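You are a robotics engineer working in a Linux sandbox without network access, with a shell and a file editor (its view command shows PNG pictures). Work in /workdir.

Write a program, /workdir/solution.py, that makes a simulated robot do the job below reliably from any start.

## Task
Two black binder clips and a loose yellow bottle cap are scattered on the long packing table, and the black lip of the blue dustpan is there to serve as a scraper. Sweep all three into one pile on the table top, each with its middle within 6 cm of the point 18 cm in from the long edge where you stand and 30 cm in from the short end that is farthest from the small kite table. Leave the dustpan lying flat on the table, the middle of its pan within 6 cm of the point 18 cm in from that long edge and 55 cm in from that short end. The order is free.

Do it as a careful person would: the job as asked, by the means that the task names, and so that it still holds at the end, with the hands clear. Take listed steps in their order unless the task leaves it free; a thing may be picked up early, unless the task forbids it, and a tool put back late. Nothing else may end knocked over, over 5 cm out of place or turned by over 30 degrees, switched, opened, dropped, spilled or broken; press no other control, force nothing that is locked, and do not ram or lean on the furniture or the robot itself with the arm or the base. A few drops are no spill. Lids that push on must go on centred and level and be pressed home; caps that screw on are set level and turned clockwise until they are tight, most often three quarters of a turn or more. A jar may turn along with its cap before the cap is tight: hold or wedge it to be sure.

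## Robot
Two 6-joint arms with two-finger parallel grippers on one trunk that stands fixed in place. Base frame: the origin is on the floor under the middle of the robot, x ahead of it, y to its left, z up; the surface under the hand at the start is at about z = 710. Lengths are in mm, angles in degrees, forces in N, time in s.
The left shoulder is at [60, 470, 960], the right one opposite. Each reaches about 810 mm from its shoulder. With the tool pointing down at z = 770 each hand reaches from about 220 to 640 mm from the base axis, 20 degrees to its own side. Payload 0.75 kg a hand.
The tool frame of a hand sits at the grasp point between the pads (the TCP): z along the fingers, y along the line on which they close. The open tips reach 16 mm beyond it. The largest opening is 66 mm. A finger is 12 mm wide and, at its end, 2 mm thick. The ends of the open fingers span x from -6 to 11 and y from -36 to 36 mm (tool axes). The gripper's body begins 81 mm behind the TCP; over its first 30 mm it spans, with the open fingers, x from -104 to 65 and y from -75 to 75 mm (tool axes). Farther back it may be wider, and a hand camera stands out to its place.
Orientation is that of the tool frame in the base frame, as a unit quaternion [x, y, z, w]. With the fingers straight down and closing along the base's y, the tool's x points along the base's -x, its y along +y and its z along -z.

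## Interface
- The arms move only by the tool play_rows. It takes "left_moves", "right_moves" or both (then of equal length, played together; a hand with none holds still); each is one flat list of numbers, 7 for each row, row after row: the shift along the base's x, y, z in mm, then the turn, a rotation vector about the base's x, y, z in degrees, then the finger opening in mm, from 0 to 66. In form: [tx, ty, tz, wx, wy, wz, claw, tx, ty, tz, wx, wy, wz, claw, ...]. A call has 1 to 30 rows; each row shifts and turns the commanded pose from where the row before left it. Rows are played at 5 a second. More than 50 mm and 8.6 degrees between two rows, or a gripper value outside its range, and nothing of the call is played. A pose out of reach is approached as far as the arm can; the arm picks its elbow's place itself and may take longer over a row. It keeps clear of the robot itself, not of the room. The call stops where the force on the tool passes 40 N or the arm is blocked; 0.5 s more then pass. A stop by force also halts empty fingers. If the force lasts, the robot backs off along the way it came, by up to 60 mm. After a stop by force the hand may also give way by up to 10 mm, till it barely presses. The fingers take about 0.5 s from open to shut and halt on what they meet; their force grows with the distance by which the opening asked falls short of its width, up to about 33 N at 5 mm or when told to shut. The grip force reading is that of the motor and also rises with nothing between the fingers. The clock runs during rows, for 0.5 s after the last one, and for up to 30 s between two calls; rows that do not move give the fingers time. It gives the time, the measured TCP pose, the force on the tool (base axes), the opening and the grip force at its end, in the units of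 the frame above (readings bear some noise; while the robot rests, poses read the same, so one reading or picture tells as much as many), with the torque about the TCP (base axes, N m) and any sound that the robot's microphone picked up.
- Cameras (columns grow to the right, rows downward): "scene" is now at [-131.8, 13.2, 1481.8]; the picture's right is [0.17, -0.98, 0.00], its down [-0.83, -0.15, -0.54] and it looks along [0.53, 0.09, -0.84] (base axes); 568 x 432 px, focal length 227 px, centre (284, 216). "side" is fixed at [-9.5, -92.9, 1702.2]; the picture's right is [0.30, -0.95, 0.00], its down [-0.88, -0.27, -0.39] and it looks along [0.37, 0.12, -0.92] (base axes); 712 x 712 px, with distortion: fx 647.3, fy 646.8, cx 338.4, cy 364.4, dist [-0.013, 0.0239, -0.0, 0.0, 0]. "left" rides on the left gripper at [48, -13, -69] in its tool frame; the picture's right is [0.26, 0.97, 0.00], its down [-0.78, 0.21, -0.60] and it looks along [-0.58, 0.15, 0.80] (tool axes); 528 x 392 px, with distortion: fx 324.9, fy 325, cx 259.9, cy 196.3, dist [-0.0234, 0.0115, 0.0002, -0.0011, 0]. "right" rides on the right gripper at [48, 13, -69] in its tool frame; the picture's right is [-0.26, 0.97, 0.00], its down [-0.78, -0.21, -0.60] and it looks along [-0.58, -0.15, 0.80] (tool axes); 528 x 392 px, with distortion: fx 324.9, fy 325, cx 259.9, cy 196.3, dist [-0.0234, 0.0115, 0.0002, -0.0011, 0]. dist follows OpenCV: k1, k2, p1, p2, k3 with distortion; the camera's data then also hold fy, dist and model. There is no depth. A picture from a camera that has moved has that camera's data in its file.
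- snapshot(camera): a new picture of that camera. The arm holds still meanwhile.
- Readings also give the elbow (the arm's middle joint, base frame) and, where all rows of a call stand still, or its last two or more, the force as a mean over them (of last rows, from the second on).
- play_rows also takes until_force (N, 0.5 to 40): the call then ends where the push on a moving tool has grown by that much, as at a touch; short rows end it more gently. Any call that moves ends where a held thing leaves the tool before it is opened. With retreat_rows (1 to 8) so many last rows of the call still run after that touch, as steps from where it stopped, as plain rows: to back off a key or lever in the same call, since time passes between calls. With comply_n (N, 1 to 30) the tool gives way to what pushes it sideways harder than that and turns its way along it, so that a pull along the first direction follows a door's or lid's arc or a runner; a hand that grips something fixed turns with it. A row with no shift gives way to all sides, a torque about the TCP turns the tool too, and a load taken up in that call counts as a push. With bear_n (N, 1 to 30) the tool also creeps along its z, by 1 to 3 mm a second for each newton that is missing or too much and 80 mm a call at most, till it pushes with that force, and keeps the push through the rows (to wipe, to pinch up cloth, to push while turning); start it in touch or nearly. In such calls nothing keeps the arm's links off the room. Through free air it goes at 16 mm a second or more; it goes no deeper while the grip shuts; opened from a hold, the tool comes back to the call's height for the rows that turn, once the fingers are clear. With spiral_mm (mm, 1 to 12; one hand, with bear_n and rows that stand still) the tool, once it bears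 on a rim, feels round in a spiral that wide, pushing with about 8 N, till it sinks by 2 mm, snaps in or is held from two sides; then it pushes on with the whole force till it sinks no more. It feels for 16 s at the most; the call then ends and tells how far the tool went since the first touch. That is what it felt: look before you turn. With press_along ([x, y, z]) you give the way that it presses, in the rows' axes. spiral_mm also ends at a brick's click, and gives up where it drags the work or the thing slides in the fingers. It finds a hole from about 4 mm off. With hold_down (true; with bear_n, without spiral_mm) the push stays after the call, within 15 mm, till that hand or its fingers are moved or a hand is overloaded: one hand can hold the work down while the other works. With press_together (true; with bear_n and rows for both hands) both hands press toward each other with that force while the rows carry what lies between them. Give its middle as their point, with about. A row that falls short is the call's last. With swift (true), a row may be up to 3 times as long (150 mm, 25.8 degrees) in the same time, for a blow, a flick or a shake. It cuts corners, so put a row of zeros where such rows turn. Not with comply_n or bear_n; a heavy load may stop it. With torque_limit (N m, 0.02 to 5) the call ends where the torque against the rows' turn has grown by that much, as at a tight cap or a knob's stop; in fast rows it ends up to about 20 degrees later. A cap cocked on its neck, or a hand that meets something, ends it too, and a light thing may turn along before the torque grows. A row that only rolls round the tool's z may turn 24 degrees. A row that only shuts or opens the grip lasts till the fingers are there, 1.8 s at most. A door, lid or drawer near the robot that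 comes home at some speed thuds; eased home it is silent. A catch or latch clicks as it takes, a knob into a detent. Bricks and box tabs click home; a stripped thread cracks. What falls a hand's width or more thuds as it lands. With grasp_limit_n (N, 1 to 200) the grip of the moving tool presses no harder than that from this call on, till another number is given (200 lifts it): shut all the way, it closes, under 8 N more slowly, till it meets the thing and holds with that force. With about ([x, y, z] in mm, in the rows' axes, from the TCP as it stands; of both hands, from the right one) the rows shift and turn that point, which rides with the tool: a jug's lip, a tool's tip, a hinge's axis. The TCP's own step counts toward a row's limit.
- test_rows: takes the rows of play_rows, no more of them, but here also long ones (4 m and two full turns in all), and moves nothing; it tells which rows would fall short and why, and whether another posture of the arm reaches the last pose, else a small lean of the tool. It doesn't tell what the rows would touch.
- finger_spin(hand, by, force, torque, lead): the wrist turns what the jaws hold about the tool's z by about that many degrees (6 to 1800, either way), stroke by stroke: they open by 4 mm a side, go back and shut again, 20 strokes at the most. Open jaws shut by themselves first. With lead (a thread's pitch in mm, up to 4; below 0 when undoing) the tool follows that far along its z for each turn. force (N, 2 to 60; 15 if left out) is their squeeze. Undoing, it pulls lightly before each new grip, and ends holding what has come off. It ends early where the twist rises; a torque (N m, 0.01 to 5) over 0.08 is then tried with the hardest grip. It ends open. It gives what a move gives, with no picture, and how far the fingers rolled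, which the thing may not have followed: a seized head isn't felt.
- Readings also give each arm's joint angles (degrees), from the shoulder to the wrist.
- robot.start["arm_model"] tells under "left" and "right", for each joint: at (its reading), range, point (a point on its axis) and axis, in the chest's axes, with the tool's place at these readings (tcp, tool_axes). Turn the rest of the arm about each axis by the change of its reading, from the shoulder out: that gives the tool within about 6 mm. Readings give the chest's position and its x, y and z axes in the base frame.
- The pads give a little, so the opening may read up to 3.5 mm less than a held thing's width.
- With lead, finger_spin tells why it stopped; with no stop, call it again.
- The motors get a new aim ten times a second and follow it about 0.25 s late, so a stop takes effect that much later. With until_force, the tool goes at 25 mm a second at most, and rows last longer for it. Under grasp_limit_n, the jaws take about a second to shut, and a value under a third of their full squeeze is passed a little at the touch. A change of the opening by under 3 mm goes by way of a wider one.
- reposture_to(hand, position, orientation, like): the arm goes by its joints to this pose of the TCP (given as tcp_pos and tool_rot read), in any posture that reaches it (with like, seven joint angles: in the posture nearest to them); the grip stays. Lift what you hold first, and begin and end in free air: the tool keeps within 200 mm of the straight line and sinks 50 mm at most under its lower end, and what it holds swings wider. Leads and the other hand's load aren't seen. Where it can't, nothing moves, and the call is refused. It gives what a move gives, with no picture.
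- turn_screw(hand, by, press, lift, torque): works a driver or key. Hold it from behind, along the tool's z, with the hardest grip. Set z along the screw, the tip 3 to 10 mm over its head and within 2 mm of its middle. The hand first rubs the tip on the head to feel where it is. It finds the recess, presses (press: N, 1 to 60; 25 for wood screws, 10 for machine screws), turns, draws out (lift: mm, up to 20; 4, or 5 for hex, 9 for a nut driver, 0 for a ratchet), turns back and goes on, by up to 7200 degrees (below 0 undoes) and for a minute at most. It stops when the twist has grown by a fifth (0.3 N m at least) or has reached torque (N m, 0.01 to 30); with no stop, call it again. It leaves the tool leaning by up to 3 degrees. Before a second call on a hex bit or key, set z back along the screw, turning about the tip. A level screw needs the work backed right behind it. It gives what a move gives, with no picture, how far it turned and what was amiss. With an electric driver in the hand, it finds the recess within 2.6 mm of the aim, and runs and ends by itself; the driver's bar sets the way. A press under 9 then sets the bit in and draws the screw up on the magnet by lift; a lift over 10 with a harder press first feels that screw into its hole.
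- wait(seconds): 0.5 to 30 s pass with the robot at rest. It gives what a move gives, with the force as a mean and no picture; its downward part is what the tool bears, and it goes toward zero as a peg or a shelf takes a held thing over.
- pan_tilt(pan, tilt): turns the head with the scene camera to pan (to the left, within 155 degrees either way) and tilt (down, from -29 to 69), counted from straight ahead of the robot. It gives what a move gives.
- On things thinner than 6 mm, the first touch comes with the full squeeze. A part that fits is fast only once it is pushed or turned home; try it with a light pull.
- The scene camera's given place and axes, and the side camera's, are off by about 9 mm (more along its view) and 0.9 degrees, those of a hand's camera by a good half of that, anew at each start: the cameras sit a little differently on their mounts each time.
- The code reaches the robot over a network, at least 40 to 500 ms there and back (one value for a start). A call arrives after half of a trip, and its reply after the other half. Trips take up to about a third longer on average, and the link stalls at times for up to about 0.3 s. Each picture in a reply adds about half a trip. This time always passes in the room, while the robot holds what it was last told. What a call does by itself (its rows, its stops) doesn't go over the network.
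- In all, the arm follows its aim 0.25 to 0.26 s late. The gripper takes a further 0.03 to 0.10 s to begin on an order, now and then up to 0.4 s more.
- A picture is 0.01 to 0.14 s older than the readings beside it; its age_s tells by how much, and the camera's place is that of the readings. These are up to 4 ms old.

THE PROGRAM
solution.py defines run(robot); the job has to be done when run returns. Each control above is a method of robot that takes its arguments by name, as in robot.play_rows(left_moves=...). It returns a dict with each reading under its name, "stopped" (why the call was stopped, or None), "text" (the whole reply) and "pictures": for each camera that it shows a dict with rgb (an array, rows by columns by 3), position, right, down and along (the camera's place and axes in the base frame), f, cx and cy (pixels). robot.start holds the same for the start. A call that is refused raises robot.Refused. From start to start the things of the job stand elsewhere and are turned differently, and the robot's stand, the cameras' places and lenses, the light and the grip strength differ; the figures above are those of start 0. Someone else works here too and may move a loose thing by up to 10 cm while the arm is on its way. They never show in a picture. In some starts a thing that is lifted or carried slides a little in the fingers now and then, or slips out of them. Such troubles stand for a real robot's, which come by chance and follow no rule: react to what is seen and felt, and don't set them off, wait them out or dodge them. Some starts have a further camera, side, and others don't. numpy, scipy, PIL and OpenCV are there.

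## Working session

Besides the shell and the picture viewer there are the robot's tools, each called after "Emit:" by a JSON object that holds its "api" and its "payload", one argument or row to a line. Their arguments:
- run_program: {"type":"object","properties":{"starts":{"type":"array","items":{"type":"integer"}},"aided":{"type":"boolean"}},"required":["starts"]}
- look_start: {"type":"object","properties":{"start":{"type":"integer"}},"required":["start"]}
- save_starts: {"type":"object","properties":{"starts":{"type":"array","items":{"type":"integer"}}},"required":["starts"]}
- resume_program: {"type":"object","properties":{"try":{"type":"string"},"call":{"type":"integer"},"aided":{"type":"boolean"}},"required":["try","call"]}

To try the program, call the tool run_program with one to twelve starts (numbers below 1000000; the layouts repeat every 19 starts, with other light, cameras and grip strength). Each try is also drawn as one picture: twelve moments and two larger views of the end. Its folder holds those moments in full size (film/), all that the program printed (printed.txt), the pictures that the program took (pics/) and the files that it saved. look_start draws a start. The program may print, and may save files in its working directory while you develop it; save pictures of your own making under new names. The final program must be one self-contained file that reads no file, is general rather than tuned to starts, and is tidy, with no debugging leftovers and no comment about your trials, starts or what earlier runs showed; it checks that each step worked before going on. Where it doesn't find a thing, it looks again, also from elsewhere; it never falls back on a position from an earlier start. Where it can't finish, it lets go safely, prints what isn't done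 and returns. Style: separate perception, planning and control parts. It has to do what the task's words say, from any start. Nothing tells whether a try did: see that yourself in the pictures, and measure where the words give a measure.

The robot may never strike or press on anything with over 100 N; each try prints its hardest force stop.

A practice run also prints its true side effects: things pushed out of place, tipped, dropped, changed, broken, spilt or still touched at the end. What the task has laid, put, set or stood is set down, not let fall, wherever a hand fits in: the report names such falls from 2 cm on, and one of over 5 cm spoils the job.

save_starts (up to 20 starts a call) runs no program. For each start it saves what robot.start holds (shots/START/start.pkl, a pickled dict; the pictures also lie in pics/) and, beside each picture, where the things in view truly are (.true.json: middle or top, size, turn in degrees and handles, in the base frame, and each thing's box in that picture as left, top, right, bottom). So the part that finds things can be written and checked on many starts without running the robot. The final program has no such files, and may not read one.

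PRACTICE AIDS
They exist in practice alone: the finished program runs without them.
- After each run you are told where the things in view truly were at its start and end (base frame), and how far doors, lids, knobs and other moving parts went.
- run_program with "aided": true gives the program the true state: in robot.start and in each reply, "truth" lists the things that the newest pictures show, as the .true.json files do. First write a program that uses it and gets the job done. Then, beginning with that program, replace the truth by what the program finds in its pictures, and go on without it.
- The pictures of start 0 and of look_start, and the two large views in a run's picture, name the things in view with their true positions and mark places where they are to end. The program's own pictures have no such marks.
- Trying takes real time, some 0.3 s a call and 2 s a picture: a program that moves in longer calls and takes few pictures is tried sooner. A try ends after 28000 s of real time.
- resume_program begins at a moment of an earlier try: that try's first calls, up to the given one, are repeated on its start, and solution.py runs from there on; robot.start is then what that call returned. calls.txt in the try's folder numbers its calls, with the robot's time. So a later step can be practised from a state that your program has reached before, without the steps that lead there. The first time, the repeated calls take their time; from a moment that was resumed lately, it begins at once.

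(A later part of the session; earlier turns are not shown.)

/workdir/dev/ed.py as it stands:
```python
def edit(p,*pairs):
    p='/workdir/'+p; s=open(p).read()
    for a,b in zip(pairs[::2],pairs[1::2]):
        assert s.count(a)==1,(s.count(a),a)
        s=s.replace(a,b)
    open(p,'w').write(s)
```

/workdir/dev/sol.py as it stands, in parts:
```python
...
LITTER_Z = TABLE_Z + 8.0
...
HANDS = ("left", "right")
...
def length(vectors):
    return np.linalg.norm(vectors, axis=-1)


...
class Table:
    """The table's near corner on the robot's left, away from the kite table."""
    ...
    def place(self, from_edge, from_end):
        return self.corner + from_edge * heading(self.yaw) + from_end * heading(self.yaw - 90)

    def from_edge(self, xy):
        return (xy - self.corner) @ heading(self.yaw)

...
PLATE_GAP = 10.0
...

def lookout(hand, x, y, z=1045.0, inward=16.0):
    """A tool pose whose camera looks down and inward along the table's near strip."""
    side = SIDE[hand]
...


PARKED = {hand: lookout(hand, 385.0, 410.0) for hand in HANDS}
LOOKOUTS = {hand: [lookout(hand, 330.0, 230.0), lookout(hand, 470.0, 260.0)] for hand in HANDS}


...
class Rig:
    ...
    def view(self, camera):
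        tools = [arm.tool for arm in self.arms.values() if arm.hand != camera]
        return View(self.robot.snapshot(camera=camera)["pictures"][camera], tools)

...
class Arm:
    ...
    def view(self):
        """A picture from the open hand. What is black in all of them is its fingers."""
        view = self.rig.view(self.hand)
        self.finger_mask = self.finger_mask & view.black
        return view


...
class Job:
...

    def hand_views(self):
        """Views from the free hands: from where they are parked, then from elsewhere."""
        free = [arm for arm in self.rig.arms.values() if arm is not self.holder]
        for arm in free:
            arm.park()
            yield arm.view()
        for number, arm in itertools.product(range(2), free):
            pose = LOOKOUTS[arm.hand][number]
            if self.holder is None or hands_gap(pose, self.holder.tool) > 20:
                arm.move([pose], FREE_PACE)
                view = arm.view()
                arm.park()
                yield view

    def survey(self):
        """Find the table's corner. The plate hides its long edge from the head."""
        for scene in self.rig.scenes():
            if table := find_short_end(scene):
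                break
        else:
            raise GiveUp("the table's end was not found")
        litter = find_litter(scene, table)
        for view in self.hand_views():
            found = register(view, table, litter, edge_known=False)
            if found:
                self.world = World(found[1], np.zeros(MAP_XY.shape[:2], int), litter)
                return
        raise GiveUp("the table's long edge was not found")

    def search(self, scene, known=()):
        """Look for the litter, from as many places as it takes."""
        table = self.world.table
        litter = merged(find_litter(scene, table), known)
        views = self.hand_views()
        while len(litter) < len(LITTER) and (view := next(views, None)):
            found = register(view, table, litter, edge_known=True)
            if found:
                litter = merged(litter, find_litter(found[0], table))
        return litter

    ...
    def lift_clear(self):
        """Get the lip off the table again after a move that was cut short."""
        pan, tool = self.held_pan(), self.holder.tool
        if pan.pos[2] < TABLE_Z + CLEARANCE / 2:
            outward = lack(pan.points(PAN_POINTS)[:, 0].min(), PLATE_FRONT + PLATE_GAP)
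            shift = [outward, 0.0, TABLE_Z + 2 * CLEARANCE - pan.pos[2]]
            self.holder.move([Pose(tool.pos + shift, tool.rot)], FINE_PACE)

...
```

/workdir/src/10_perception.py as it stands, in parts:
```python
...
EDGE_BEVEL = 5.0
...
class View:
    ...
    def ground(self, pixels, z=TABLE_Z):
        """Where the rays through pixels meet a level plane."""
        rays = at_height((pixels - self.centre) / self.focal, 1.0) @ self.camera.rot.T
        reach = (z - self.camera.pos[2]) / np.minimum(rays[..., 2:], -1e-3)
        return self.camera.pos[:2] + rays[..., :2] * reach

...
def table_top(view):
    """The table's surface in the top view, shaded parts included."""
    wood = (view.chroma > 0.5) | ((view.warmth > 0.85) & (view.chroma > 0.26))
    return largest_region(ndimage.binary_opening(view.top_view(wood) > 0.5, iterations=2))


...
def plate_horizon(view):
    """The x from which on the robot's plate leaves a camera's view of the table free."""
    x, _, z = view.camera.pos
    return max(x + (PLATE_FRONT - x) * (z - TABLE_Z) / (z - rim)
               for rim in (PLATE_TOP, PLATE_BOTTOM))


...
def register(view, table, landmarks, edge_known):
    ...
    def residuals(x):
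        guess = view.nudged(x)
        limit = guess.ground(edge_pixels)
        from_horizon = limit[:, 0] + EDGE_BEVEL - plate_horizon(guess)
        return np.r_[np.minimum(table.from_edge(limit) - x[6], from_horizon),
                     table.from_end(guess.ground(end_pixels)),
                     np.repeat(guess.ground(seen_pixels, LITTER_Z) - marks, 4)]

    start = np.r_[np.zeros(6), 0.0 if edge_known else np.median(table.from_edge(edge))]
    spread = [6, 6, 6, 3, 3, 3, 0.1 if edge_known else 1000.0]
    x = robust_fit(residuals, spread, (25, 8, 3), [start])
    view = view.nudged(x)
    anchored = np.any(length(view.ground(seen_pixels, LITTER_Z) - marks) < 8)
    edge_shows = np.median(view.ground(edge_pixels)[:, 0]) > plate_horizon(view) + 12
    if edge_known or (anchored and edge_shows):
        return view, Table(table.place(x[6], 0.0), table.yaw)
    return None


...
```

```bash
cd /workdir && python - <<'E'
import sys; sys.path.insert(0,'dev')
from ed import edit
edit('src/10_perception.py',"(view.warmth > 0.85) & (view.chroma > 0.26)","(view.warmth > 0.5) & (view.chroma > 0.26)",
'''    anchored = np.any(length(view.ground(seen_pixels, LITTER_Z) - marks) < 8)
    edge_shows = np.median(view.ground(edge_pixels)[:, 0]) > plate_horizon(view) + 12
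    if edge_known or (anchored and edge_shows):
        return view, Table(table.place(x[6], 0.0), table.yaw)
    return None
''','''    mark_shows = np.any(length(view.ground(seen_pixels, LITTER_Z) - marks) < 8)
    edge_shows = np.median(view.ground(edge_pixels)[:, 0]) > plate_horizon(view) + 12
    enough = (mark_shows or len(end_pixels)) if edge_known else (mark_shows and edge_shows)
    return (view, Table(table.place(x[6], 0.0), table.yaw)) if enough else None
''',
'''        limit = guess.ground(edge_pixels)
        from_horizon = limit[:, 0] + EDGE_BEVEL - plate_horizon(guess)
        return np.r_[np.minimum(table.from_edge(limit) - x[6], from_horizon),
''','''        # The wood is seen to end at the long edge, or sooner where the plate hides it.
        limit = guess.ground(edge_pixels)
        from_horizon = limit[:, 0] + EDGE_BEVEL - plate_horizon(guess)
        return np.r_[np.minimum(table.from_edge(limit) - x[6], from_horizon),
''',
'''"""The x from which on the robot's plate leaves a camera's view of the table free."""''',
'''"""The x up to which the robot's plate hides the table from a camera."""''')
edit('src/20_planning.py',
'''def lookout(hand, x, y, z=1045.0, inward=16.0):''','''def lookout(hand, x, y, z=1045.0, inward=16.0):''',
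'''LOOKOUTS = {hand: [lookout(hand, 330.0, 230.0), lookout(hand, 470.0, 260.0)] for hand in HANDS}
''','''LOOKOUTS = [(330.0, 230.0), (470.0, 260.0)]
LOW_LOOKOUT = (500.0, 380.0, 930.0, 22.0)       # it sees in under the plate
''')
edit('src/40_job.py',
"def hand_views(self):","def hand_views(self, lookouts):",
'''        for number, arm in itertools.product(range(2), free):
            pose = LOOKOUTS[arm.hand][number]
''','''        for place, arm in itertools.product(lookouts, free):
            pose = lookout(arm.hand, *place)
''',
"for view in self.hand_views():","for view in self.hand_views([LOW_LOOKOUT] + LOOKOUTS):",
"views = self.hand_views()","views = self.hand_views(LOOKOUTS)",
"PLATE_FRONT + PLATE_GAP)","PLATE_FRONT + 2 * PLATE_GAP)")
E
dev/build.sh dev; cd dev; awk 'length>100' sol.py; python low.py | grep "left_1\|_park"; python sim.py > simC.txt; diff <(cut -d' ' -f1,2,4- simB.txt) <(cut -d' ' -f1,2,4- simC.txt) | cut -c1-220;  python moved.py; python sim2.py > sim2C.txt; grep -c True sim2C.txt
```

```text
('left_1', 120) 7 found [7 7] mean [-1.9 -8.5 -9.9] min [ -6.8  -9.6 -11.7] max [ 2.8 -7.3 -8.2]
('left_1', 170) 2 found [2 2] mean [10.  -3.8 -7.7] min [ 9.6 -4.1 -8. ] max [10.4 -3.6 -7.3]
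('left_1', 220) 2 found [2 2] mean [ 5.2 -3.3 -2.9] min [ 4.7 -3.4 -4.9] max [ 5.8 -3.3 -1. ]
('left_1', 270) 1 found [1 1] mean [ -2.1  -1.8 -13.9] min [ -2.1  -1.8 -13.9] max [ -2.1  -1.8 -13.9]
('left_park', 120) 9 found [0 9] mean [ nan -1.3 -5.1] min [ nan -2.  -8.3] max [ nan -0.9 -2.9]
('left_park', 170) 12 found [12 12] mean [ 3.7 -0.5 -7.3] min [  1.4  -2.2 -14.1] max [ 5.1  1.3 -4.8]
('left_park', 220) 25 found [25 25] mean [ 0.5  0.2 -6. ] min [ -2.3  -3.1 -18. ] max [2.6 3.2 5.7]
('left_park', 270) 2 found [2 2] mean [-3.   2.  -9.2] min [ -3.4   1.  -11. ] max [-2.6  3.  -7.3]
('right_park', 120) 7 found [0 7] mean [ nan -0.6  1.4] min [ nan -1.1 -2.3] max [nan 0.3 6.5]
('right_park', 170) 2 found [1 1] mean [ 3.   1.5 -2.2] min [ 3.   1.5 -2.2] max [ 3.   1.5 -2.2]
('right_park', 220) 2 found [2 1] mean [-2.7  0.8  8.5] min [-8.3  0.8  8.5] max [3.  0.8 8.5]
('right_park', 270) 1 found [1 1] mean [-3.2  3.7  5.7] min [-3.2  3.7  5.7] max [-3.2  3.7  5.7]
16c16
< 15 True R(l8 s0) push02:60/p31/sc132/T0 v0 lay[-0.  0.] y-15 l8 s0 L(l24 s0) v0 drag01:-21k11/p47/sc202/T0 v0 drag2:146/p39/sc145/T0 v0 lay[0. 0.] y-60 l16 s0
---
> 15 True R(l8 s0) push02:60/p31/sc132/T0 v0 lay[ -0. -32.] y-30 l8 s0 L(l24 s0) v0 drag01:-21k11/p47/sc202/T0 v0 drag2:146/p39/sc145/T0 v0 lay[0. 0.] y-60 l16 s0
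0 edge 220.0 centre [ 368. -259.] 4 ......0012100..... ......0fXXXX0.....
1 edge 170.0 centre [ 404. -316.] -88 .................. ..................
2 edge 220.0 centre [ 316. -333.] 86 .......22222...... ......2444442.....
3 edge 220.0 centre [ 333. -232.] -86 .................. .......24442......
4 edge 170.0 centre [ 321. -333.] -180 .......00001.1.... ......00111111111.
5 edge 220.0 centre [ 392. -301.] 88 .................. ..................
6 edge 220.0 centre [ 362. -250.] 0 ......0000000..... .....00fXXXf00....
7 edge 170.0 centre [ 313. -282.] -93 ........222....... .......34443......
8 edge 220.0 centre [ 399. -318.] -3 ........000....... .......01110......
9 edge 220.0 centre [ 338. -379.] 86 .................. .......23432......
10 edge 170.0 centre [ 333. -240.] -93 .................. .......23432......
11 edge 220.0 centre [ 410. -367.] 90 .................. ..................
12 edge 220.0 centre [ 314. -384.] 90 ........222....... .......34443......
13 edge 220.0 centre [ 329. -325.] 89 .................. .......23432......
14 edge 220.0 centre [ 402. -345.] 3 ........000....... .......01110......
15 edge 270.0 centre [ 436. -207.] 1 .................. ........000.......
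16 edge 170.0 centre [ 308. -392.] 90 .......22322...... ......2444442.....
17 edge 120.0 centre [ 309. -318.] 90 .......12321...... ......2444442.....
18 edge 220.0 centre [ 402. -264.] -177 .................. ..................
56
```

```bash
cd /workdir && ls dev src && wc -l src/* && cat src/00_head.py && cat src/20_planning.py
```

```text
dev:
base.py
build.sh
cal.py
cal2.py
clear.py
d1.py
data.py
ed.py
ends.py
feat.npy
fing.py
fits
fs.py
fs2.py
fs3.py
fs4.py
harvest.py
ident.py
ident2.py
ident3.py
judge.py
lay.py
lay.txt
lay0.txt
lay1.txt
low.py
mkset.py
mont.py
moved.py
moved0.txt
moved1.txt
movedA.txt
movedB.txt
ov.py
panfit.py
plate.py
seq.py
set.pkl
short.py
shove.py
show.sh
sim.py
sim1.txt
sim2.py
sim2A.txt
sim2B.txt
sim2C.txt
simA.txt
simB.txt
simC.txt
sol.py
solution_v5_plain.py
src_v1
src_v2
src_v3
src_v4
src_v5
strokes.py
t.py
t1.py
t2.py
t3.py
t4.py
t5.py
tb2.png
tb2.py
tb3.png
tbias.py
tf.py
tilt.py
tl.py
top_A.pkl
top_B.pkl
top_new.pkl
top_old.pkl
tp.py
util.py
v0.py
v1.py
wires.pkl
wires.py
worlds.pkl
wrap.py

src:
00_head.py
10_perception.py
20_planning.py
30_control.py
40_job.py
  159 src/00_head.py
  491 src/10_perception.py
  604 src/20_planning.py
  160 src/30_control.py
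  346 src/40_job.py
 1760 total
"""Sweep two binder clips and a bottle cap into a pile with a dustpan's lip.

The dustpan is pinched at the root of its handle. That pinch acts as a hinge:
in the air the pan hangs lip down with its handle resting against the hand, and
on the table the lip bears only the pan's own weight. The lip either pushes a
thing ahead of the pan or draws it back toward the hand; one end of it may be
raised to spare other things. Each stroke is planned from a new look at the
table. Where one arm cannot reach, it lays the pan down for the other.

Parts: geometry, perception, planning, control, and the job that joins them.
Lengths are in mm and angles in degrees, in the base frame unless noted.
"""
import copy
import itertools
from dataclasses import dataclass, replace

import cv2
import numpy as np
from scipy import ndimage
from scipy.optimize import least_squares
from scipy.spatial.transform import Rotation

# =============================================================================
# Geometry
# =============================================================================

# The task: places are (in from the long edge, in from the short end).
TABLE_Z = 710.0
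PILE_PLACE = (180.0, 300.0)
PAN_PLACE = (180.0, 550.0)
LITTER = ("cap", "clip", "clip")
LITTER_Z = TABLE_Z + 8.0

# The robot.
HANDS = ("left", "right")
SIDE = {"left": 1.0, "right": -1.0}
OTHER = {"left": "right", "right": "left"}
SHOULDER = {hand: np.array([60.0, 470.0 * SIDE[hand], 960.0]) for hand in HANDS}
UPPER_ARM, FOREARM, WRIST_TO_TCP = 306.0, 300.0, 200.0
PLATE_FRONT, PLATE_BACK, PLATE_HALF_WIDTH = 179.0, -237.0, 600.0
PLATE_TOP, PLATE_BOTTOM = 830.0, 770.0
TOOL_DOWN = np.diag([-1.0, 1.0, -1.0])
HAND_CAMERA = np.array([55.0, 0.0, -82.0])      # black, and of a clip's size
OPEN = 66.0
OPEN_FINGER = np.array([[-2.3, 33, 16.7], [7.9, 33, 16.7], [-8.3, 33, -15],
                        [14.8, 33, -15], [-8.3, 46, -15], [14.8, 46, -15]])

# The dustpan, in its own frame: the origin is the middle of the lip's edge and
# x runs from the handle to the lip.
PAN_HALF_WIDTH, PAN_DEPTH, PAN_HEIGHT, PAN_LENGTH = 121.5, 215.5, 48.0, 341.0
PAN_MIDDLE = np.array([-118.0, 0.0, 0.0])
GRIP = np.array([-234.0, 0.0, 41.0])

UP = np.array([0.0, 0.0, 1.0])


def wrap(angle):
    return (angle + 180.0) % 360.0 - 180.0


def length(vectors):
    return np.linalg.norm(vectors, axis=-1)


def bearing(vectors):
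    return np.degrees(np.arctan2(vectors[..., 1], vectors[..., 0]))


def heading(angle):
    """Unit vectors in the table's plane."""
    angle = np.radians(angle)
    return np.stack([np.cos(angle), np.sin(angle)], axis=-1)


def at_height(xy, z):
    xy = np.asarray(xy, float)
    z = np.broadcast_to(z, xy.shape[:-1])
    return np.concatenate([xy, z[..., None]], axis=-1)


def turn(axis, angle):
    """Rotation matrices about "x", "y" or "z"."""
    k = "xyz".index(axis)
    i, j = (k + 1) % 3, (k + 2) % 3
    angle = np.radians(angle)
    matrix = np.zeros(np.shape(angle) + (3, 3))
    matrix[..., k, k] = 1.0
    matrix[..., i, i] = matrix[..., j, j] = np.cos(angle)
    matrix[..., j, i] = np.sin(angle)
    matrix[..., i, j] = -np.sin(angle)
    return matrix


def from_rotvec(vector):
    return Rotation.from_rotvec(np.array(vector, float), degrees=True).as_matrix()


def to_rotvec(matrix):
    return Rotation.from_matrix(matrix).as_rotvec(degrees=True)


class Batch:
    """A record whose fields may be arrays over many alternatives; indexing picks from them."""

    def __getitem__(self, index):
        return type(self)(*(field[index] for field in vars(self).values()))


@dataclass
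class Pose(Batch):
    pos: np.ndarray
    rot: np.ndarray

    def point(self, local):
        return self.pos + self.rot @ np.asarray(local, float)

    def points(self, local):
        return self.pos[..., None, :] + local @ np.swapaxes(self.rot, -1, -2)

    def nudged(self, shift, rotvec, pivot):
        """This pose turned about a point and then shifted."""
        rot = from_rotvec(rotvec)
        return Pose(pivot + shift + rot @ (self.pos - pivot), rot @ self.rot)

    @property
    def yaw(self):
        """Where the lip points, both for the pan and for a tool that holds it."""
        return wrap(bearing(self.rot[..., 1]) - 90.0)


def raised(pose, height):
    return Pose(pose.pos + height * UP, pose.rot)


def pan_pose(lip, yaw, pitch=0.0, lift=0.0, bank=0.0):
    """The pan with the lower end of its lip `lift` above the table."""
    height = TABLE_Z + lift + PAN_HALF_WIDTH * np.abs(np.sin(np.radians(bank)))
    return Pose(at_height(lip, height), turn("z", yaw) @ turn("x", bank) @ turn("y", pitch))


@dataclass
class Table:
    """The table's near corner on the robot's left, away from the kite table."""
    corner: np.ndarray
    yaw: float

    def place(self, from_edge, from_end):
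        return self.corner + from_edge * heading(self.yaw) + from_end * heading(self.yaw - 90)

    def from_edge(self, xy):
        return (xy - self.corner) @ heading(self.yaw)

    def from_end(self, xy):
        return (xy - self.corner) @ heading(self.yaw - 90)

    def inset(self, xy):
        return np.minimum(self.from_edge(xy), self.from_end(xy))


# =============================================================================
# Planning
# =============================================================================

# The hinge angle is the pan's pitch plus the tool's lean away from the lip.
HANGING = 40.0          # usual hinge angle at which the handle rests against the hand
WIDEST_HINGE = 54.0     # the same once the handle has crept in the fingers
PRESS = 3.5             # the hinge is closed this much on landing and again along a stroke
BANK = 5.5              # tilted sideways by this much, the lip scrapes with one end only
CLEARANCE = 32.0        # at this height the lip passes over the things
RUN_UP = 18.0           # the lip lands this far clear of a thing
BACK_OFF = 22.0         # the lip leaves the things by this much before it is lifted
ABOVE_GRIP = 80.0       # the open hand's height over the handle
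MAX_REACH = 586.0       # from the shoulder to the wrist
PLATE_GAP = 10.0

# A thing's place is its visible middle; a clip's wires reach out to one side of that.
THING_HEIGHT = 12.0
THING_REACH = {"cap": 17.0, "clip": 40.0}
# How far from its middle and how high up the pan meets it, and the share of the
# lip's sideways motion that it follows.
CONTACT = {"cap": (21.0, 12.0), "clip": (13.0, 6.0)}
FOLLOWING = {"cap": 0.3, "clip": 0.7}
# How far short of the pile's point it is left (as the first there, and beside
# others), and how far off it may end.
STOP_SHORT = {"cap": (18.0, 24.0), "clip": (14.0, 20.0)}
IN_PILE = {"cap": 46.0, "clip": 35.0}
LEEWAY = 3.0            # a second look at a thing that has not moved may differ by this much
PAN_IN_PLACE, PAN_FLAT = 42.0, 2.5

# Plans are rated in points; one is worth about a millimetre of the way to the pile.
EXTRA_STROKE, DEAD_END, GOOD_ENOUGH, WORST_SCORE = 50.0, 60.0, 70.0, -200.0

HAND_POINTS = np.array(list(itertools.product((-104, -45, 10, 68), (-75, 0, 75), (-58, -90, -125))))
PAN_POINTS = np.array(
    [(-x, side * PAN_HALF_WIDTH, top * min(PAN_HEIGHT, 0.28 * x))
     for x in (0, 16, 32, 48, 64, 80, 100, 130, 170, PAN_DEPTH)
     for side in (-1, 1) for top in (0, 1)]
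    + [(-x, 0, z) for x in (260, 290, 315, PAN_LENGTH) for z in (35, 62)])
TRAY_POINTS = np.array(list(itertools.product(
    np.linspace(-PAN_DEPTH, 0, 6), np.linspace(-PAN_HALF_WIDTH, PAN_HALF_WIDTH, 7), [0])))


@dataclass
class World:
    """What is known of the table and the things on it."""
    table: Table
    clutter: np.ndarray
    litter: list

    @property
    def pile(self):
        return self.table.place(*PILE_PLACE)

    @property
    def pan_goal(self):
        return self.table.place(*PAN_PLACE)

    def in_pile(self, thing, leeway=0.0):
        return length(thing.xy - self.pile) <= IN_PILE[thing.kind] + leeway

    def strays(self):
        return [thing for thing in self.litter if not self.in_pile(thing, LEEWAY)]

    def stop_short(self, thing):
        crowded = any(self.in_pile(other, 15.0) for other in self.litter if other is not thing)
        return STOP_SHORT[thing.kind][crowded]

    def after(self, stroke):
        return replace(self, litter=[replace(t, xy=stroke.meeting(t)[0]) for t in self.litter])

    def all_found(self):
        return len(self.litter) == len(LITTER)

    def pan_in_place(self, pan):
        flat = pan.rot[2, 2] > np.cos(np.radians(PAN_FLAT))
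        return flat and length(pan.point(PAN_MIDDLE)[:2] - self.pan_goal) < PAN_IN_PLACE

    def clutter_at(self, xy):
        cells = np.round((xy - MAP_ORIGIN) / MAP_CELL).astype(int)
        cells = np.clip(cells, 0, np.array(self.clutter.shape) - 1)
        return self.clutter[cells[..., 0], cells[..., 1]]


def combinations(*choices):
    """One flat array for each list of choices, together running through them all."""
    return [a.ravel().astype(float) for a in np.meshgrid(*choices, indexing="ij")]


def lack(value, wanted):
    return np.maximum(wanted - value, 0.0)


# -------------------------------------------------------------------- arms ---

def tool_holding(pan, hinge):
    return Pose(pan.point(GRIP), pan.rot @ turn("y", -hinge) @ TOOL_DOWN)


def pan_held_by(tool, hinge):
    rot = tool.rot @ TOOL_DOWN @ turn("y", hinge)
    return Pose(tool.pos - rot @ GRIP, rot)


def over(grasp, distance):
    """A pose from which the open fingers go to a grasp astride the handle.

    They go in lengthwise, but straight down where they lean over the pan's rear wall.
    """
    back, fingers = grasp.rot[..., 0], grasp.rot[..., 2]
    away = fingers * fingers[..., 2:] + back * np.maximum(back[..., 2:], 0.0)
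    return Pose(grasp.pos + distance * away / length(away)[..., None], grasp.rot)


def hover(pitch, hinge):
    """A lip height from which the pan may swing fully open and still clear the things."""
    steepest = np.minimum(pitch + lack(hinge, WIDEST_HINGE) + 2, 80.0)
    return CLEARANCE + ((turn("y", steepest) - turn("y", pitch)) @ GRIP)[..., 2]


def lookout(hand, x, y, z=1045.0, inward=16.0):
    """A tool pose whose camera looks down and inward along the table's near strip."""
    side = SIDE[hand]
    rot = turn("y", inward) @ turn("z", -105.0 * side) @ turn("y", 5.0) @ TOOL_DOWN
    return Pose(np.array([x, side * y, z]), rot)


PARKED = {hand: lookout(hand, 385.0, 410.0) for hand in HANDS}
LOOKOUTS = [(330.0, 230.0), (470.0, 260.0)]
LOW_LOOKOUT = (500.0, 380.0, 930.0, 22.0)       # it sees in under the plate


@dataclass
class Posture:
    """Where an arm's elbow and wrist are, and its joint angles from the shoulder out."""
    elbow: np.ndarray
    wrist: np.ndarray
    swing: np.ndarray
    rise: np.ndarray
    stretch: np.ndarray
    roll: np.ndarray
    bend: np.ndarray
    twist: np.ndarray


def posture(hand, tool):
    wrist = tool.point([0, 0, -WRIST_TO_TCP])
    arm = wrist - SHOULDER[hand]
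    span = np.clip(length(arm), 50.0, UPPER_ARM + FOREARM - 0.1)
    rise = np.arctan2(arm[..., 2], length(arm[..., :2])) + np.arccos(
        (UPPER_ARM ** 2 + span ** 2 - FOREARM ** 2) / (2 * UPPER_ARM * span))
    outward = heading(bearing(arm))
    elbow = SHOULDER[hand] + UPPER_ARM * at_height(outward * np.cos(rise)[..., None], np.sin(rise))
    forearm = (wrist - elbow) / length(wrist - elbow)[..., None]
    sideways = at_height(heading(bearing(arm) + 90), 0.0)
    fingers = tool.rot[..., 2]
    roll = np.arctan2((fingers * sideways).sum(-1), (fingers * np.cross(sideways, forearm)).sum(-1))
    local = (forearm[..., None, :] @ tool.rot)[..., 0, :]
    bend = np.arccos(np.clip(local[..., 2], -1, 1))
    twist = np.arctan2(-local[..., 1], -local[..., 0])
    stretch = np.arccos((forearm * (SHOULDER[hand] - elbow)).sum(-1) / UPPER_ARM)
    return Posture(elbow, wrist, bearing(arm), *np.degrees([rise, stretch, roll, bend, twist]))


def trunk_gap(points):
    """The least distance of points from the plate, its legs and the arms' bases."""
    x, y, z = np.moveaxis(points, -1, 0)
    ahead, off_level = x - PLATE_FRONT, np.maximum(PLATE_BOTTOM - z, z - PLATE_TOP)
    plate = np.where((ahead > 0) & (off_level > 0), np.hypot(ahead, off_level),
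                     np.maximum(ahead, off_level))
    posts = np.where((np.abs(y) > 330) | (z < PLATE_BOTTOM), x - 110.0, np.inf)
    return np.minimum(plate, posts).min(-1)


def hands_gap(tool, other_tool):
    return length(tool.point([0, 0, -100]) - other_tool.point([0, 0, -100])) - 260.0


def slack(hand, tool, pan=None):
    """Roughly how many mm tool poses stay from every limit; below 0 they are not allowed."""
    arm = posture(hand, tool)
    span = arm.wrist - SHOULDER[hand]
    limits = [MAX_REACH - length(span), length(span[..., :2]) - 150,
              3 * (70 - np.abs(arm.roll)), 3 * (166 - np.abs(arm.twist)),
              3 * (arm.bend - 12), 3 * (121 - arm.bend),
              trunk_gap(tool.points(HAND_POINTS)) - PLATE_GAP,
              hands_gap(tool, PARKED[OTHER[hand]])]
    if pan is not None:
        limits.append(trunk_gap(pan.points(PAN_POINTS)) - PLATE_GAP)
    return np.min(limits, axis=0)


def wound_yaw(hand, tool):
    """The tool's yaw, counted within the wrist's range."""
    arm = posture(hand, tool)
    near = arm.swing + arm.twist
    return near + wrap(tool.yaw - near)


def between(hand, start, end, step, turn_step):
    """Tool poses from just after start to end, turning the way that the wrist can."""
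    yaws = wound_yaw(hand, start), wound_yaw(hand, end)
    tilt = turn("z", -yaws[0]) @ start.rot
    change = to_rotvec(turn("z", -yaws[1]) @ end.rot @ tilt.T)
    count = int(max(length(end.pos - start.pos) / step,
                    length(change + (yaws[1] - yaws[0]) * UP) / turn_step)) + 1
    share = np.arange(1, count + 1) / count
    tilts = from_rotvec(np.outer(share, change)) @ tilt
    return Pose(start.pos + np.outer(share, end.pos - start.pos),
                turn("z", np.interp(share, [0, 1], yaws)) @ tilts)


def plan_carry(hand, start, end, hinge):
    """Waypoints that take the hanging pan from one tool pose to another, or None."""
< truncated lines 472-570 >
...d)
        yaw, bank = self.front + 180 * self.drawn, self.bank * (1 - 2 * self.drawn)
        stages = []
        for lip, lift, angle, if_stuck in (
                (above, hover(self.pitch, hinge), hinge, hinge),
                ((above + self.start) / 2, CLEARANCE, hinge, hinge),
                (self.start, 0.0, hinge, hinge),
                (self.start, 0.0, hinge - PRESS, hinge - PRESS),
                (self.lip_at(self.travel / 2), 0.0, hinge - 1.5 * PRESS, hinge - 1.5 * PRESS),
                (self.lip_at(self.travel), 0.0, pressed, pressed),
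                (clear, 0.0, pressed, pressed),
                (clear, 0.0, lifted, pressed),
                (clear, hover(self.pitch, lifted), lifted, pressed)):
            tool = tool_holding(pan_pose(lip, yaw, self.pitch, lift, bank), angle)
            stages.append((tool, pan_held_by(tool, if_stuck)))
        return stages

    def relation(self, xy, travel=0.0):
        """How far a place lies ahead of the lip, and how far to the left of its middle."""
        away = xy - self.lip_at(travel)
        return (away * heading(self.front)).sum(-1), (away * heading(self.front + 90)).sum(-1)

    def meeting(self, thing):
        """Where a thing ends up, and whether the lip may instead lose it on the way."""
        ahead, _ = self.relation(thing.xy)
        forward, leftward = np.moveaxis(heading(self.course - self.front), -1, 0)
        free_run = (ahead - self.lead(thing)) / forward
        _, met_at = self.relation(thing.xy, free_run)
        shove = lack(free_run, self.travel) * ((ahead > 0) & (np.abs(met_at) < PAN_HALF_WIDTH + 28))
        slip = (1 - FOLLOWING[thing.kind]) * shove * leftward
        way = shove[..., None] * heading(self.course) - slip[..., None] * heading(self.front + 90)
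        contact = np.stack([met_at, met_at - slip], axis=-1)
        grazed = (np.abs(contact) > PAN_HALF_WIDTH - 30) | (self.gap_at(contact) > 7.5)
        return thing.xy + way, grazed.any(-1)


def work_left(world, thing, xy):
    """A cost for a thing lying at xy: one more stroke unless it is well inside the pile."""
    distance = length(xy - world.pile)
    outside = np.clip((distance - IN_PILE[thing.kind] + 10) / 10, 0, 1)
    awkward = lack(xy[..., 0], PLATE_FRONT + 95) + lack(world.table.inset(xy), 90)
    hemmed_in = np.mean([world.clutter_at(xy + radius * heading(angle)) > 0
                         for radius in (30, 60) for angle in range(0, 360, 45)], axis=0)
    return 0.6 * distance + 90 * outside + 2 * awkward + 80 * hemmed_in


def candidate_strokes(target, aims, distance):
    """Strokes that move a thing by a distance in one of some directions."""
    aim, skew, offset, banked, pitch, drawn = combinations(
        aims, SKEWS, OFFSETS, (0, 1), PITCHES, (0, 1))
    front = aim + FOLLOWING[target.kind] * skew
    forward = heading(skew)[:, 0]
    effort = 0.004 * offset ** 2 + 0.06 * (pitch - 44 + 5 * drawn) ** 2 + np.abs(skew) + 15 * banked
    strokes = Stroke(target.xy + heading(front + 90) * offset[:, None], front - skew, front,
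                     distance * heading(front - aim)[:, 0] / forward,
                     drawn, pitch, BANK * banked * np.sign(offset), -effort)
    run_up = THING_REACH[target.kind] + RUN_UP + drawn * strokes.overhang
    strokes.start = strokes.lip_at(-run_up / forward)
    strokes.travel += (run_up - strokes.lead(target)) / forward
    return strokes[~strokes.meeting(target)[1] & ((banked == 0) | (offset != 0))]


def litter_score(world, strokes, thing):
    """What strokes gain or spoil for one thing; -inf where they must not be made."""
    ahead, sideways = strokes.relation(thing.xy)
    under_pan = (ahead > 0) == (strokes.drawn > 0)
    landing = np.hypot(lack(under_pan * strokes.overhang, np.abs(ahead)),
                       lack(PAN_HALF_WIDTH, np.abs(sideways)))
    farthest, grazed = strokes.meeting(thing)
    after = np.where(grazed[:, None], thing.xy, farthest)
    score = (work_left(world, thing, thing.xy) - work_left(world, thing, after)
             - 4 * lack(landing, THING_REACH[thing.kind] + 12)
             - grazed * np.minimum(length(farthest - thing.xy), 40))
    allowed = ((landing > 25)
               & (world.table.inset(farthest) >= min(70, world.table.inset(thing.xy) - 5))
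               & (farthest[:, 0] >= min(PLATE_FRONT + 75, thing.xy[0] - 5)))
    return np.where(allowed, score, -np.inf)


def clutter_score(world, strokes):
    """Penalties for how far strokes may shift the middles of other things.

    A lip that runs into a flat thing shoves it along; one that lands on it takes it
    less far. Pushed across its end, a long thing turns more than it shifts.
    """
    sideways = np.r_[-140, np.linspace(-125, 125, 17), 140]
    chance = (np.where(np.abs(sideways) < 130, 1.0, 0.35)
              * np.interp(strokes.gap_at(sideways), [4, 10], [1.0, 0.1]))
    progress = np.linspace(0, 1, 12)
    way = (strokes.lip_at(strokes.travel) - strokes.start)[:, None] * progress[:, None]
    met = world.clutter_at(strokes.landing_points(sideways)[:, None] + way[:, :, None])
    score = np.zeros(len(met))
    for number in np.flatnonzero(np.bincount(met.ravel())[1:]) + 1:
        touch = ((met == number) * chance[:, None]).max(2)
        share = (touch * (1.05 - progress)).max(1) * np.where(touch[:, 0] == 1, 0.6, 1.0)
        points = MAP_XY[world.clutter == number]
        lengthwise = bearing(points.mean(0) - points[np.argmin(length(points - world.pile))])
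        shift = share * strokes.travel * length(heading(strokes.course - lengthwise) * [1.0, 0.4])
        score -= 3 * shift
    return score


def edge_score(world, strokes):
    """Penalties for a pan that lands beyond the table's edge."""
    lip = strokes.landing_points(np.linspace(-PAN_HALF_WIDTH, PAN_HALF_WIDTH, 17))
    overboard = (world.table.inset(lip) < 8).mean(1)
    weight = strokes.start - 100 * heading(strokes.front + 180 * strokes.drawn)
    score = -25 * overboard - 0.3 * lack(world.table.inset(weight), 30)
    return np.where((overboard < 0.6) | (strokes.drawn > 0), score, -np.inf)


def rated(world, strokes, target, made):
    """The strokes that may be made, with their scores; repeating an earlier one rates lower."""
    for thing in world.litter:
        gain = litter_score(world, strokes, thing)
        strokes.score += gain if thing is target else np.minimum(gain, 0.2 * gain)
    strokes.score += clutter_score(world, strokes) + edge_score(world, strokes)
    for earlier in made:
        strokes.score -= 25 * ((strokes.drawn == earlier.drawn)
                               & (np.abs(wrap(strokes.front - earlier.front)) < 25)
                               & (length(strokes.start - earlier.start) < 80))
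    return strokes[strokes.score > WORST_SCORE]


def best_in_reach(strokes, hand, hinge):
    """The best of the rated strokes that a hand can make, or None."""
    best, order = None, np.argsort(-strokes.score)
    for first in range(0, len(order), 300):
        some = strokes[order[first:first + 300]]
        if best is not None and best.score >= some.score[0]:
            break
        room = np.min([slack(hand, *stage) for stage in some.stages(hinge)], axis=0)
        some.score = np.where(room >= 0, some.score - lack(room, 20), -np.inf)
        if some.score.max() > (-np.inf if best is None else best.score):
            best = some[np.argmax(some.score)]
    return best


@dataclass
class StrokePlanner:
    """Chooses strokes for one hand, leaving to the other what it does better by `loyalty`."""
    hand: str
    hinge: float
    loyalty: float
    made: list

    def best_of(self, world, target, aims, distance):
        """The best (worth, hand, stroke) of each hand that can move a thing so."""
        strokes = rated(world, candidate_strokes(target, aims, distance), target, self.made)
        for hand in HANDS:
            own = hand == self.hand
            if stroke := best_in_reach(strokes, hand, self.hinge if own else HANGING):
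                yield stroke.score - (0.0 if own else self.loyalty), hand, stroke

    def direct(self, world, index):
        thing = world.litter[index]
        way = world.pile - thing.xy
        aims = bearing(way) + np.array([0, -1, 1]) * np.degrees(np.arctan2(16, length(way)))
        return self.best_of(world, thing, aims, length(way) - world.stop_short(thing))

    def detours(self, world, index):
        """First strokes to places from which a second one does better."""
        thing = world.litter[index]
        way = world.pile - thing.xy
        for veer, distance in itertools.product(range(-80, 81, 20), (45, 90, 150)):
            if length(way - distance * heading(bearing(way) + veer)) > length(way) + 30:
                continue
            for worth, hand, stroke in self.best_of(world, thing, [bearing(way) + veer], distance):
                rest = [option[0] for option in self.direct(world.after(stroke), index)]
                yield worth - EXTRA_STROKE + max(rest + [-DEAD_END]), hand, stroke

    def next_stroke(self, world):
        best_worth, best = WORST_SCORE, None
        for index, thing in enumerate(world.litter):
            if world.in_pile(thing):
                continue
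            options = list(self.direct(world, index))
            good = work_left(world, thing, thing.xy) - GOOD_ENOUGH
            if all(worth < good for worth, *_ in options):
                options += self.detours(world, index)
            for worth, hand, stroke in sorted(options, key=lambda option: option[0])[-1:]:
                if hand == self.hand and worth > best_worth:
                    best_worth, best = worth, stroke
        return best


# ------------------------------------------------- picking up, laying down ---

@dataclass
class Rest(Batch):
    """Where the pan lies, and how a hand gets it up from there or down to there."""
    lip: np.ndarray
    yaw: np.ndarray
    lean: np.ndarray
    slide: np.ndarray   # away from the plate, before the pan's rear comes up

    def stages(self, hinge):
        """Pairs of tool and pan poses, from lying flat to hanging."""
        out = self.lip + np.multiply.outer(self.slide, [1.0, 0.0])
        steep = np.clip(hinge - self.lean, 10.0, 40.0)
        stages = []
        for lip, pitch, lift, angle in (
                (self.lip, 0.0, 0.0, self.lean),
                (out, 1.5, 0.0, self.lean + 1.5),
                (out, 6.0, 0.0, self.lean + 6),
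                (out, (6 + steep) / 2, 0.0, (self.lean + 6 + hinge) / 2),
                (out, steep, 0.0, hinge),
                (out, steep, hover(steep, hinge), hinge)):
            pan = pan_pose(lip, self.yaw, pitch, lift)
            stages.append((tool_holding(pan, angle), pan))
        return stages

    def slack(self, hand, hinge):
        (grasp, flat), *stages = self.stages(hinge)
        return np.min([slack(hand, grasp), slack(hand, over(grasp, ABOVE_GRIP)),
                       2 * trunk_gap(flat.points(PAN_POINTS)), 10 * (hinge + 3 - self.lean)]
                      + [slack(hand, *stage) for stage in stages], axis=0)

    def effort(self):
        return 0.03 * (self.lean - 8) ** 2 + 0.15 * self.slide

    def litter_gap(self, litter):
        """The least distance between the tray and the things, all along the slide."""
        gap = np.full(np.shape(self.yaw), np.inf)
        for thing, share in itertools.product(litter, (0, 0.5, 1)):
            away = thing.xy - self.lip - np.multiply.outer(self.slide, [share, 0])
            along = np.abs((away * heading(self.yaw)).sum(-1) + PAN_DEPTH / 2)
            beside = np.abs((away * heading(self.yaw + 90)).sum(-1))
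            distance = np.hypot(lack(PAN_DEPTH / 2, along), lack(PAN_HALF_WIDTH, beside))
            gap = np.minimum(gap, distance - THING_REACH[thing.kind])
        return gap


LEANS = (-16, -8, 0, 8, 16, 24)
SLIDES = (0, 35, 70, 120)


def plan_rests(world, hand, hinge, lips, yaws):
    """For each flat pose of the pan, a hand's best Rest and its cost (inf if there is none)."""
    index, lean, slide = combinations(range(len(yaws)), LEANS, SLIDES)
    rests = Rest(lips[index.astype(int)], yaws[index.astype(int)], lean, slide)
    room = rests.slack(hand, hinge)
    cost = rests.effort() + 1.5 * lack(room, 25) + 2 * lack(rests.litter_gap(world.litter), 15)
    cost = np.where(room >= 0, cost, np.inf).reshape(len(yaws), -1)
    return rests[np.arange(len(yaws)) * cost.shape[1] + cost.argmin(1)], cost.min(1)


def plan_pick_up(world, hand, pan):
    rests, cost = plan_rests(world, hand, HANGING, pan.pos[None, :2], np.array([pan.yaw]))
    return rests[0] if np.isfinite(cost[0]) else None


def plan_pull_out(world, hand, pan):
    """For a pan that cannot be lifted where it lies: a grasp and where to slide it; or None."""
    dx, dy, spin = combinations(range(0, 161, 40), (-60, 0, 60), (-25, 0, 25))
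    yaws = pan.yaw + spin
    lips = pan.point(GRIP)[:2] + np.c_[dx, dy] - GRIP[0] * heading(yaws)
    _, place_cost = plan_rests(world, hand, HANGING, lips, yaws)
    place_cost += np.hypot(dx, dy) + 3 * np.abs(spin)
    lean, roll, flip = combinations(range(-20, 21, 10), range(-40, 41, 10), (0, 180))
    holds = turn("x", roll) @ turn("y", -lean) @ turn("z", flip) @ TOOL_DOWN
    grasps, ends = (Pose(np.tile(pose.point(GRIP), (len(holds), 1)), pose.rot @ holds)
                    for pose in (pan, pan_pose(lips, yaws)[np.argmin(place_cost)]))
    room = np.min([slack(hand, tool) for tool in (over(grasps, ABOVE_GRIP), grasps, ends)], axis=0)
    cost = np.where(room >= 0, np.hypot(lean, roll) + flip + 2 * lack(room, 15), np.inf)
    best = np.argmin(cost)
    return (grasps[best], ends[best]) if np.isfinite(cost[best] + place_cost.min()) else None


def plan_lay_down(world, hand, hinge, taker=None):
    """Where to lay the pan: at its goal, or near it for a hand to take again; or None."""
    offsets = [range(-64, 161, 32), range(-160, 449, 32)] if taker else [range(-24, 25, 12)] * 2
    dx, dy, yaws = combinations(*offsets, range(-180, 180, 15))
    lips = world.pan_goal + np.c_[dx, dy] - PAN_MIDDLE[0] * heading(yaws)
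    pans = pan_pose(lips, yaws)
    trays = pans.points(TRAY_POINTS)[..., :2]
    inset = world.table.inset(trays).min(1)
    gap = Rest(lips, yaws, 0 * yaws, 0 * yaws).litter_gap(world.litter)
    cost = (np.hypot(dx, dy) * (1.2 if taker is None else 0.1) + lack(inset, 25)
            + 600 * (world.clutter_at(trays) > 0).mean(1))
    for thing in world.litter:
        cost += 0.4 * lack(length(pans.point([-300, 0, 0])[:, :2] - thing.xy), 90)
    free = np.flatnonzero((inset > 0) & (gap > 8))
    if not len(free):
        return None
    rests, own_cost = plan_rests(world, hand, hinge, lips[free], yaws[free])
    cost = cost[free] + own_cost
    if taker is not None:
        cost += plan_rests(world, taker, HANGING, lips[free], yaws[free])[1]
    return rests[np.argmin(cost)] if np.isfinite(cost.min()) else None
```

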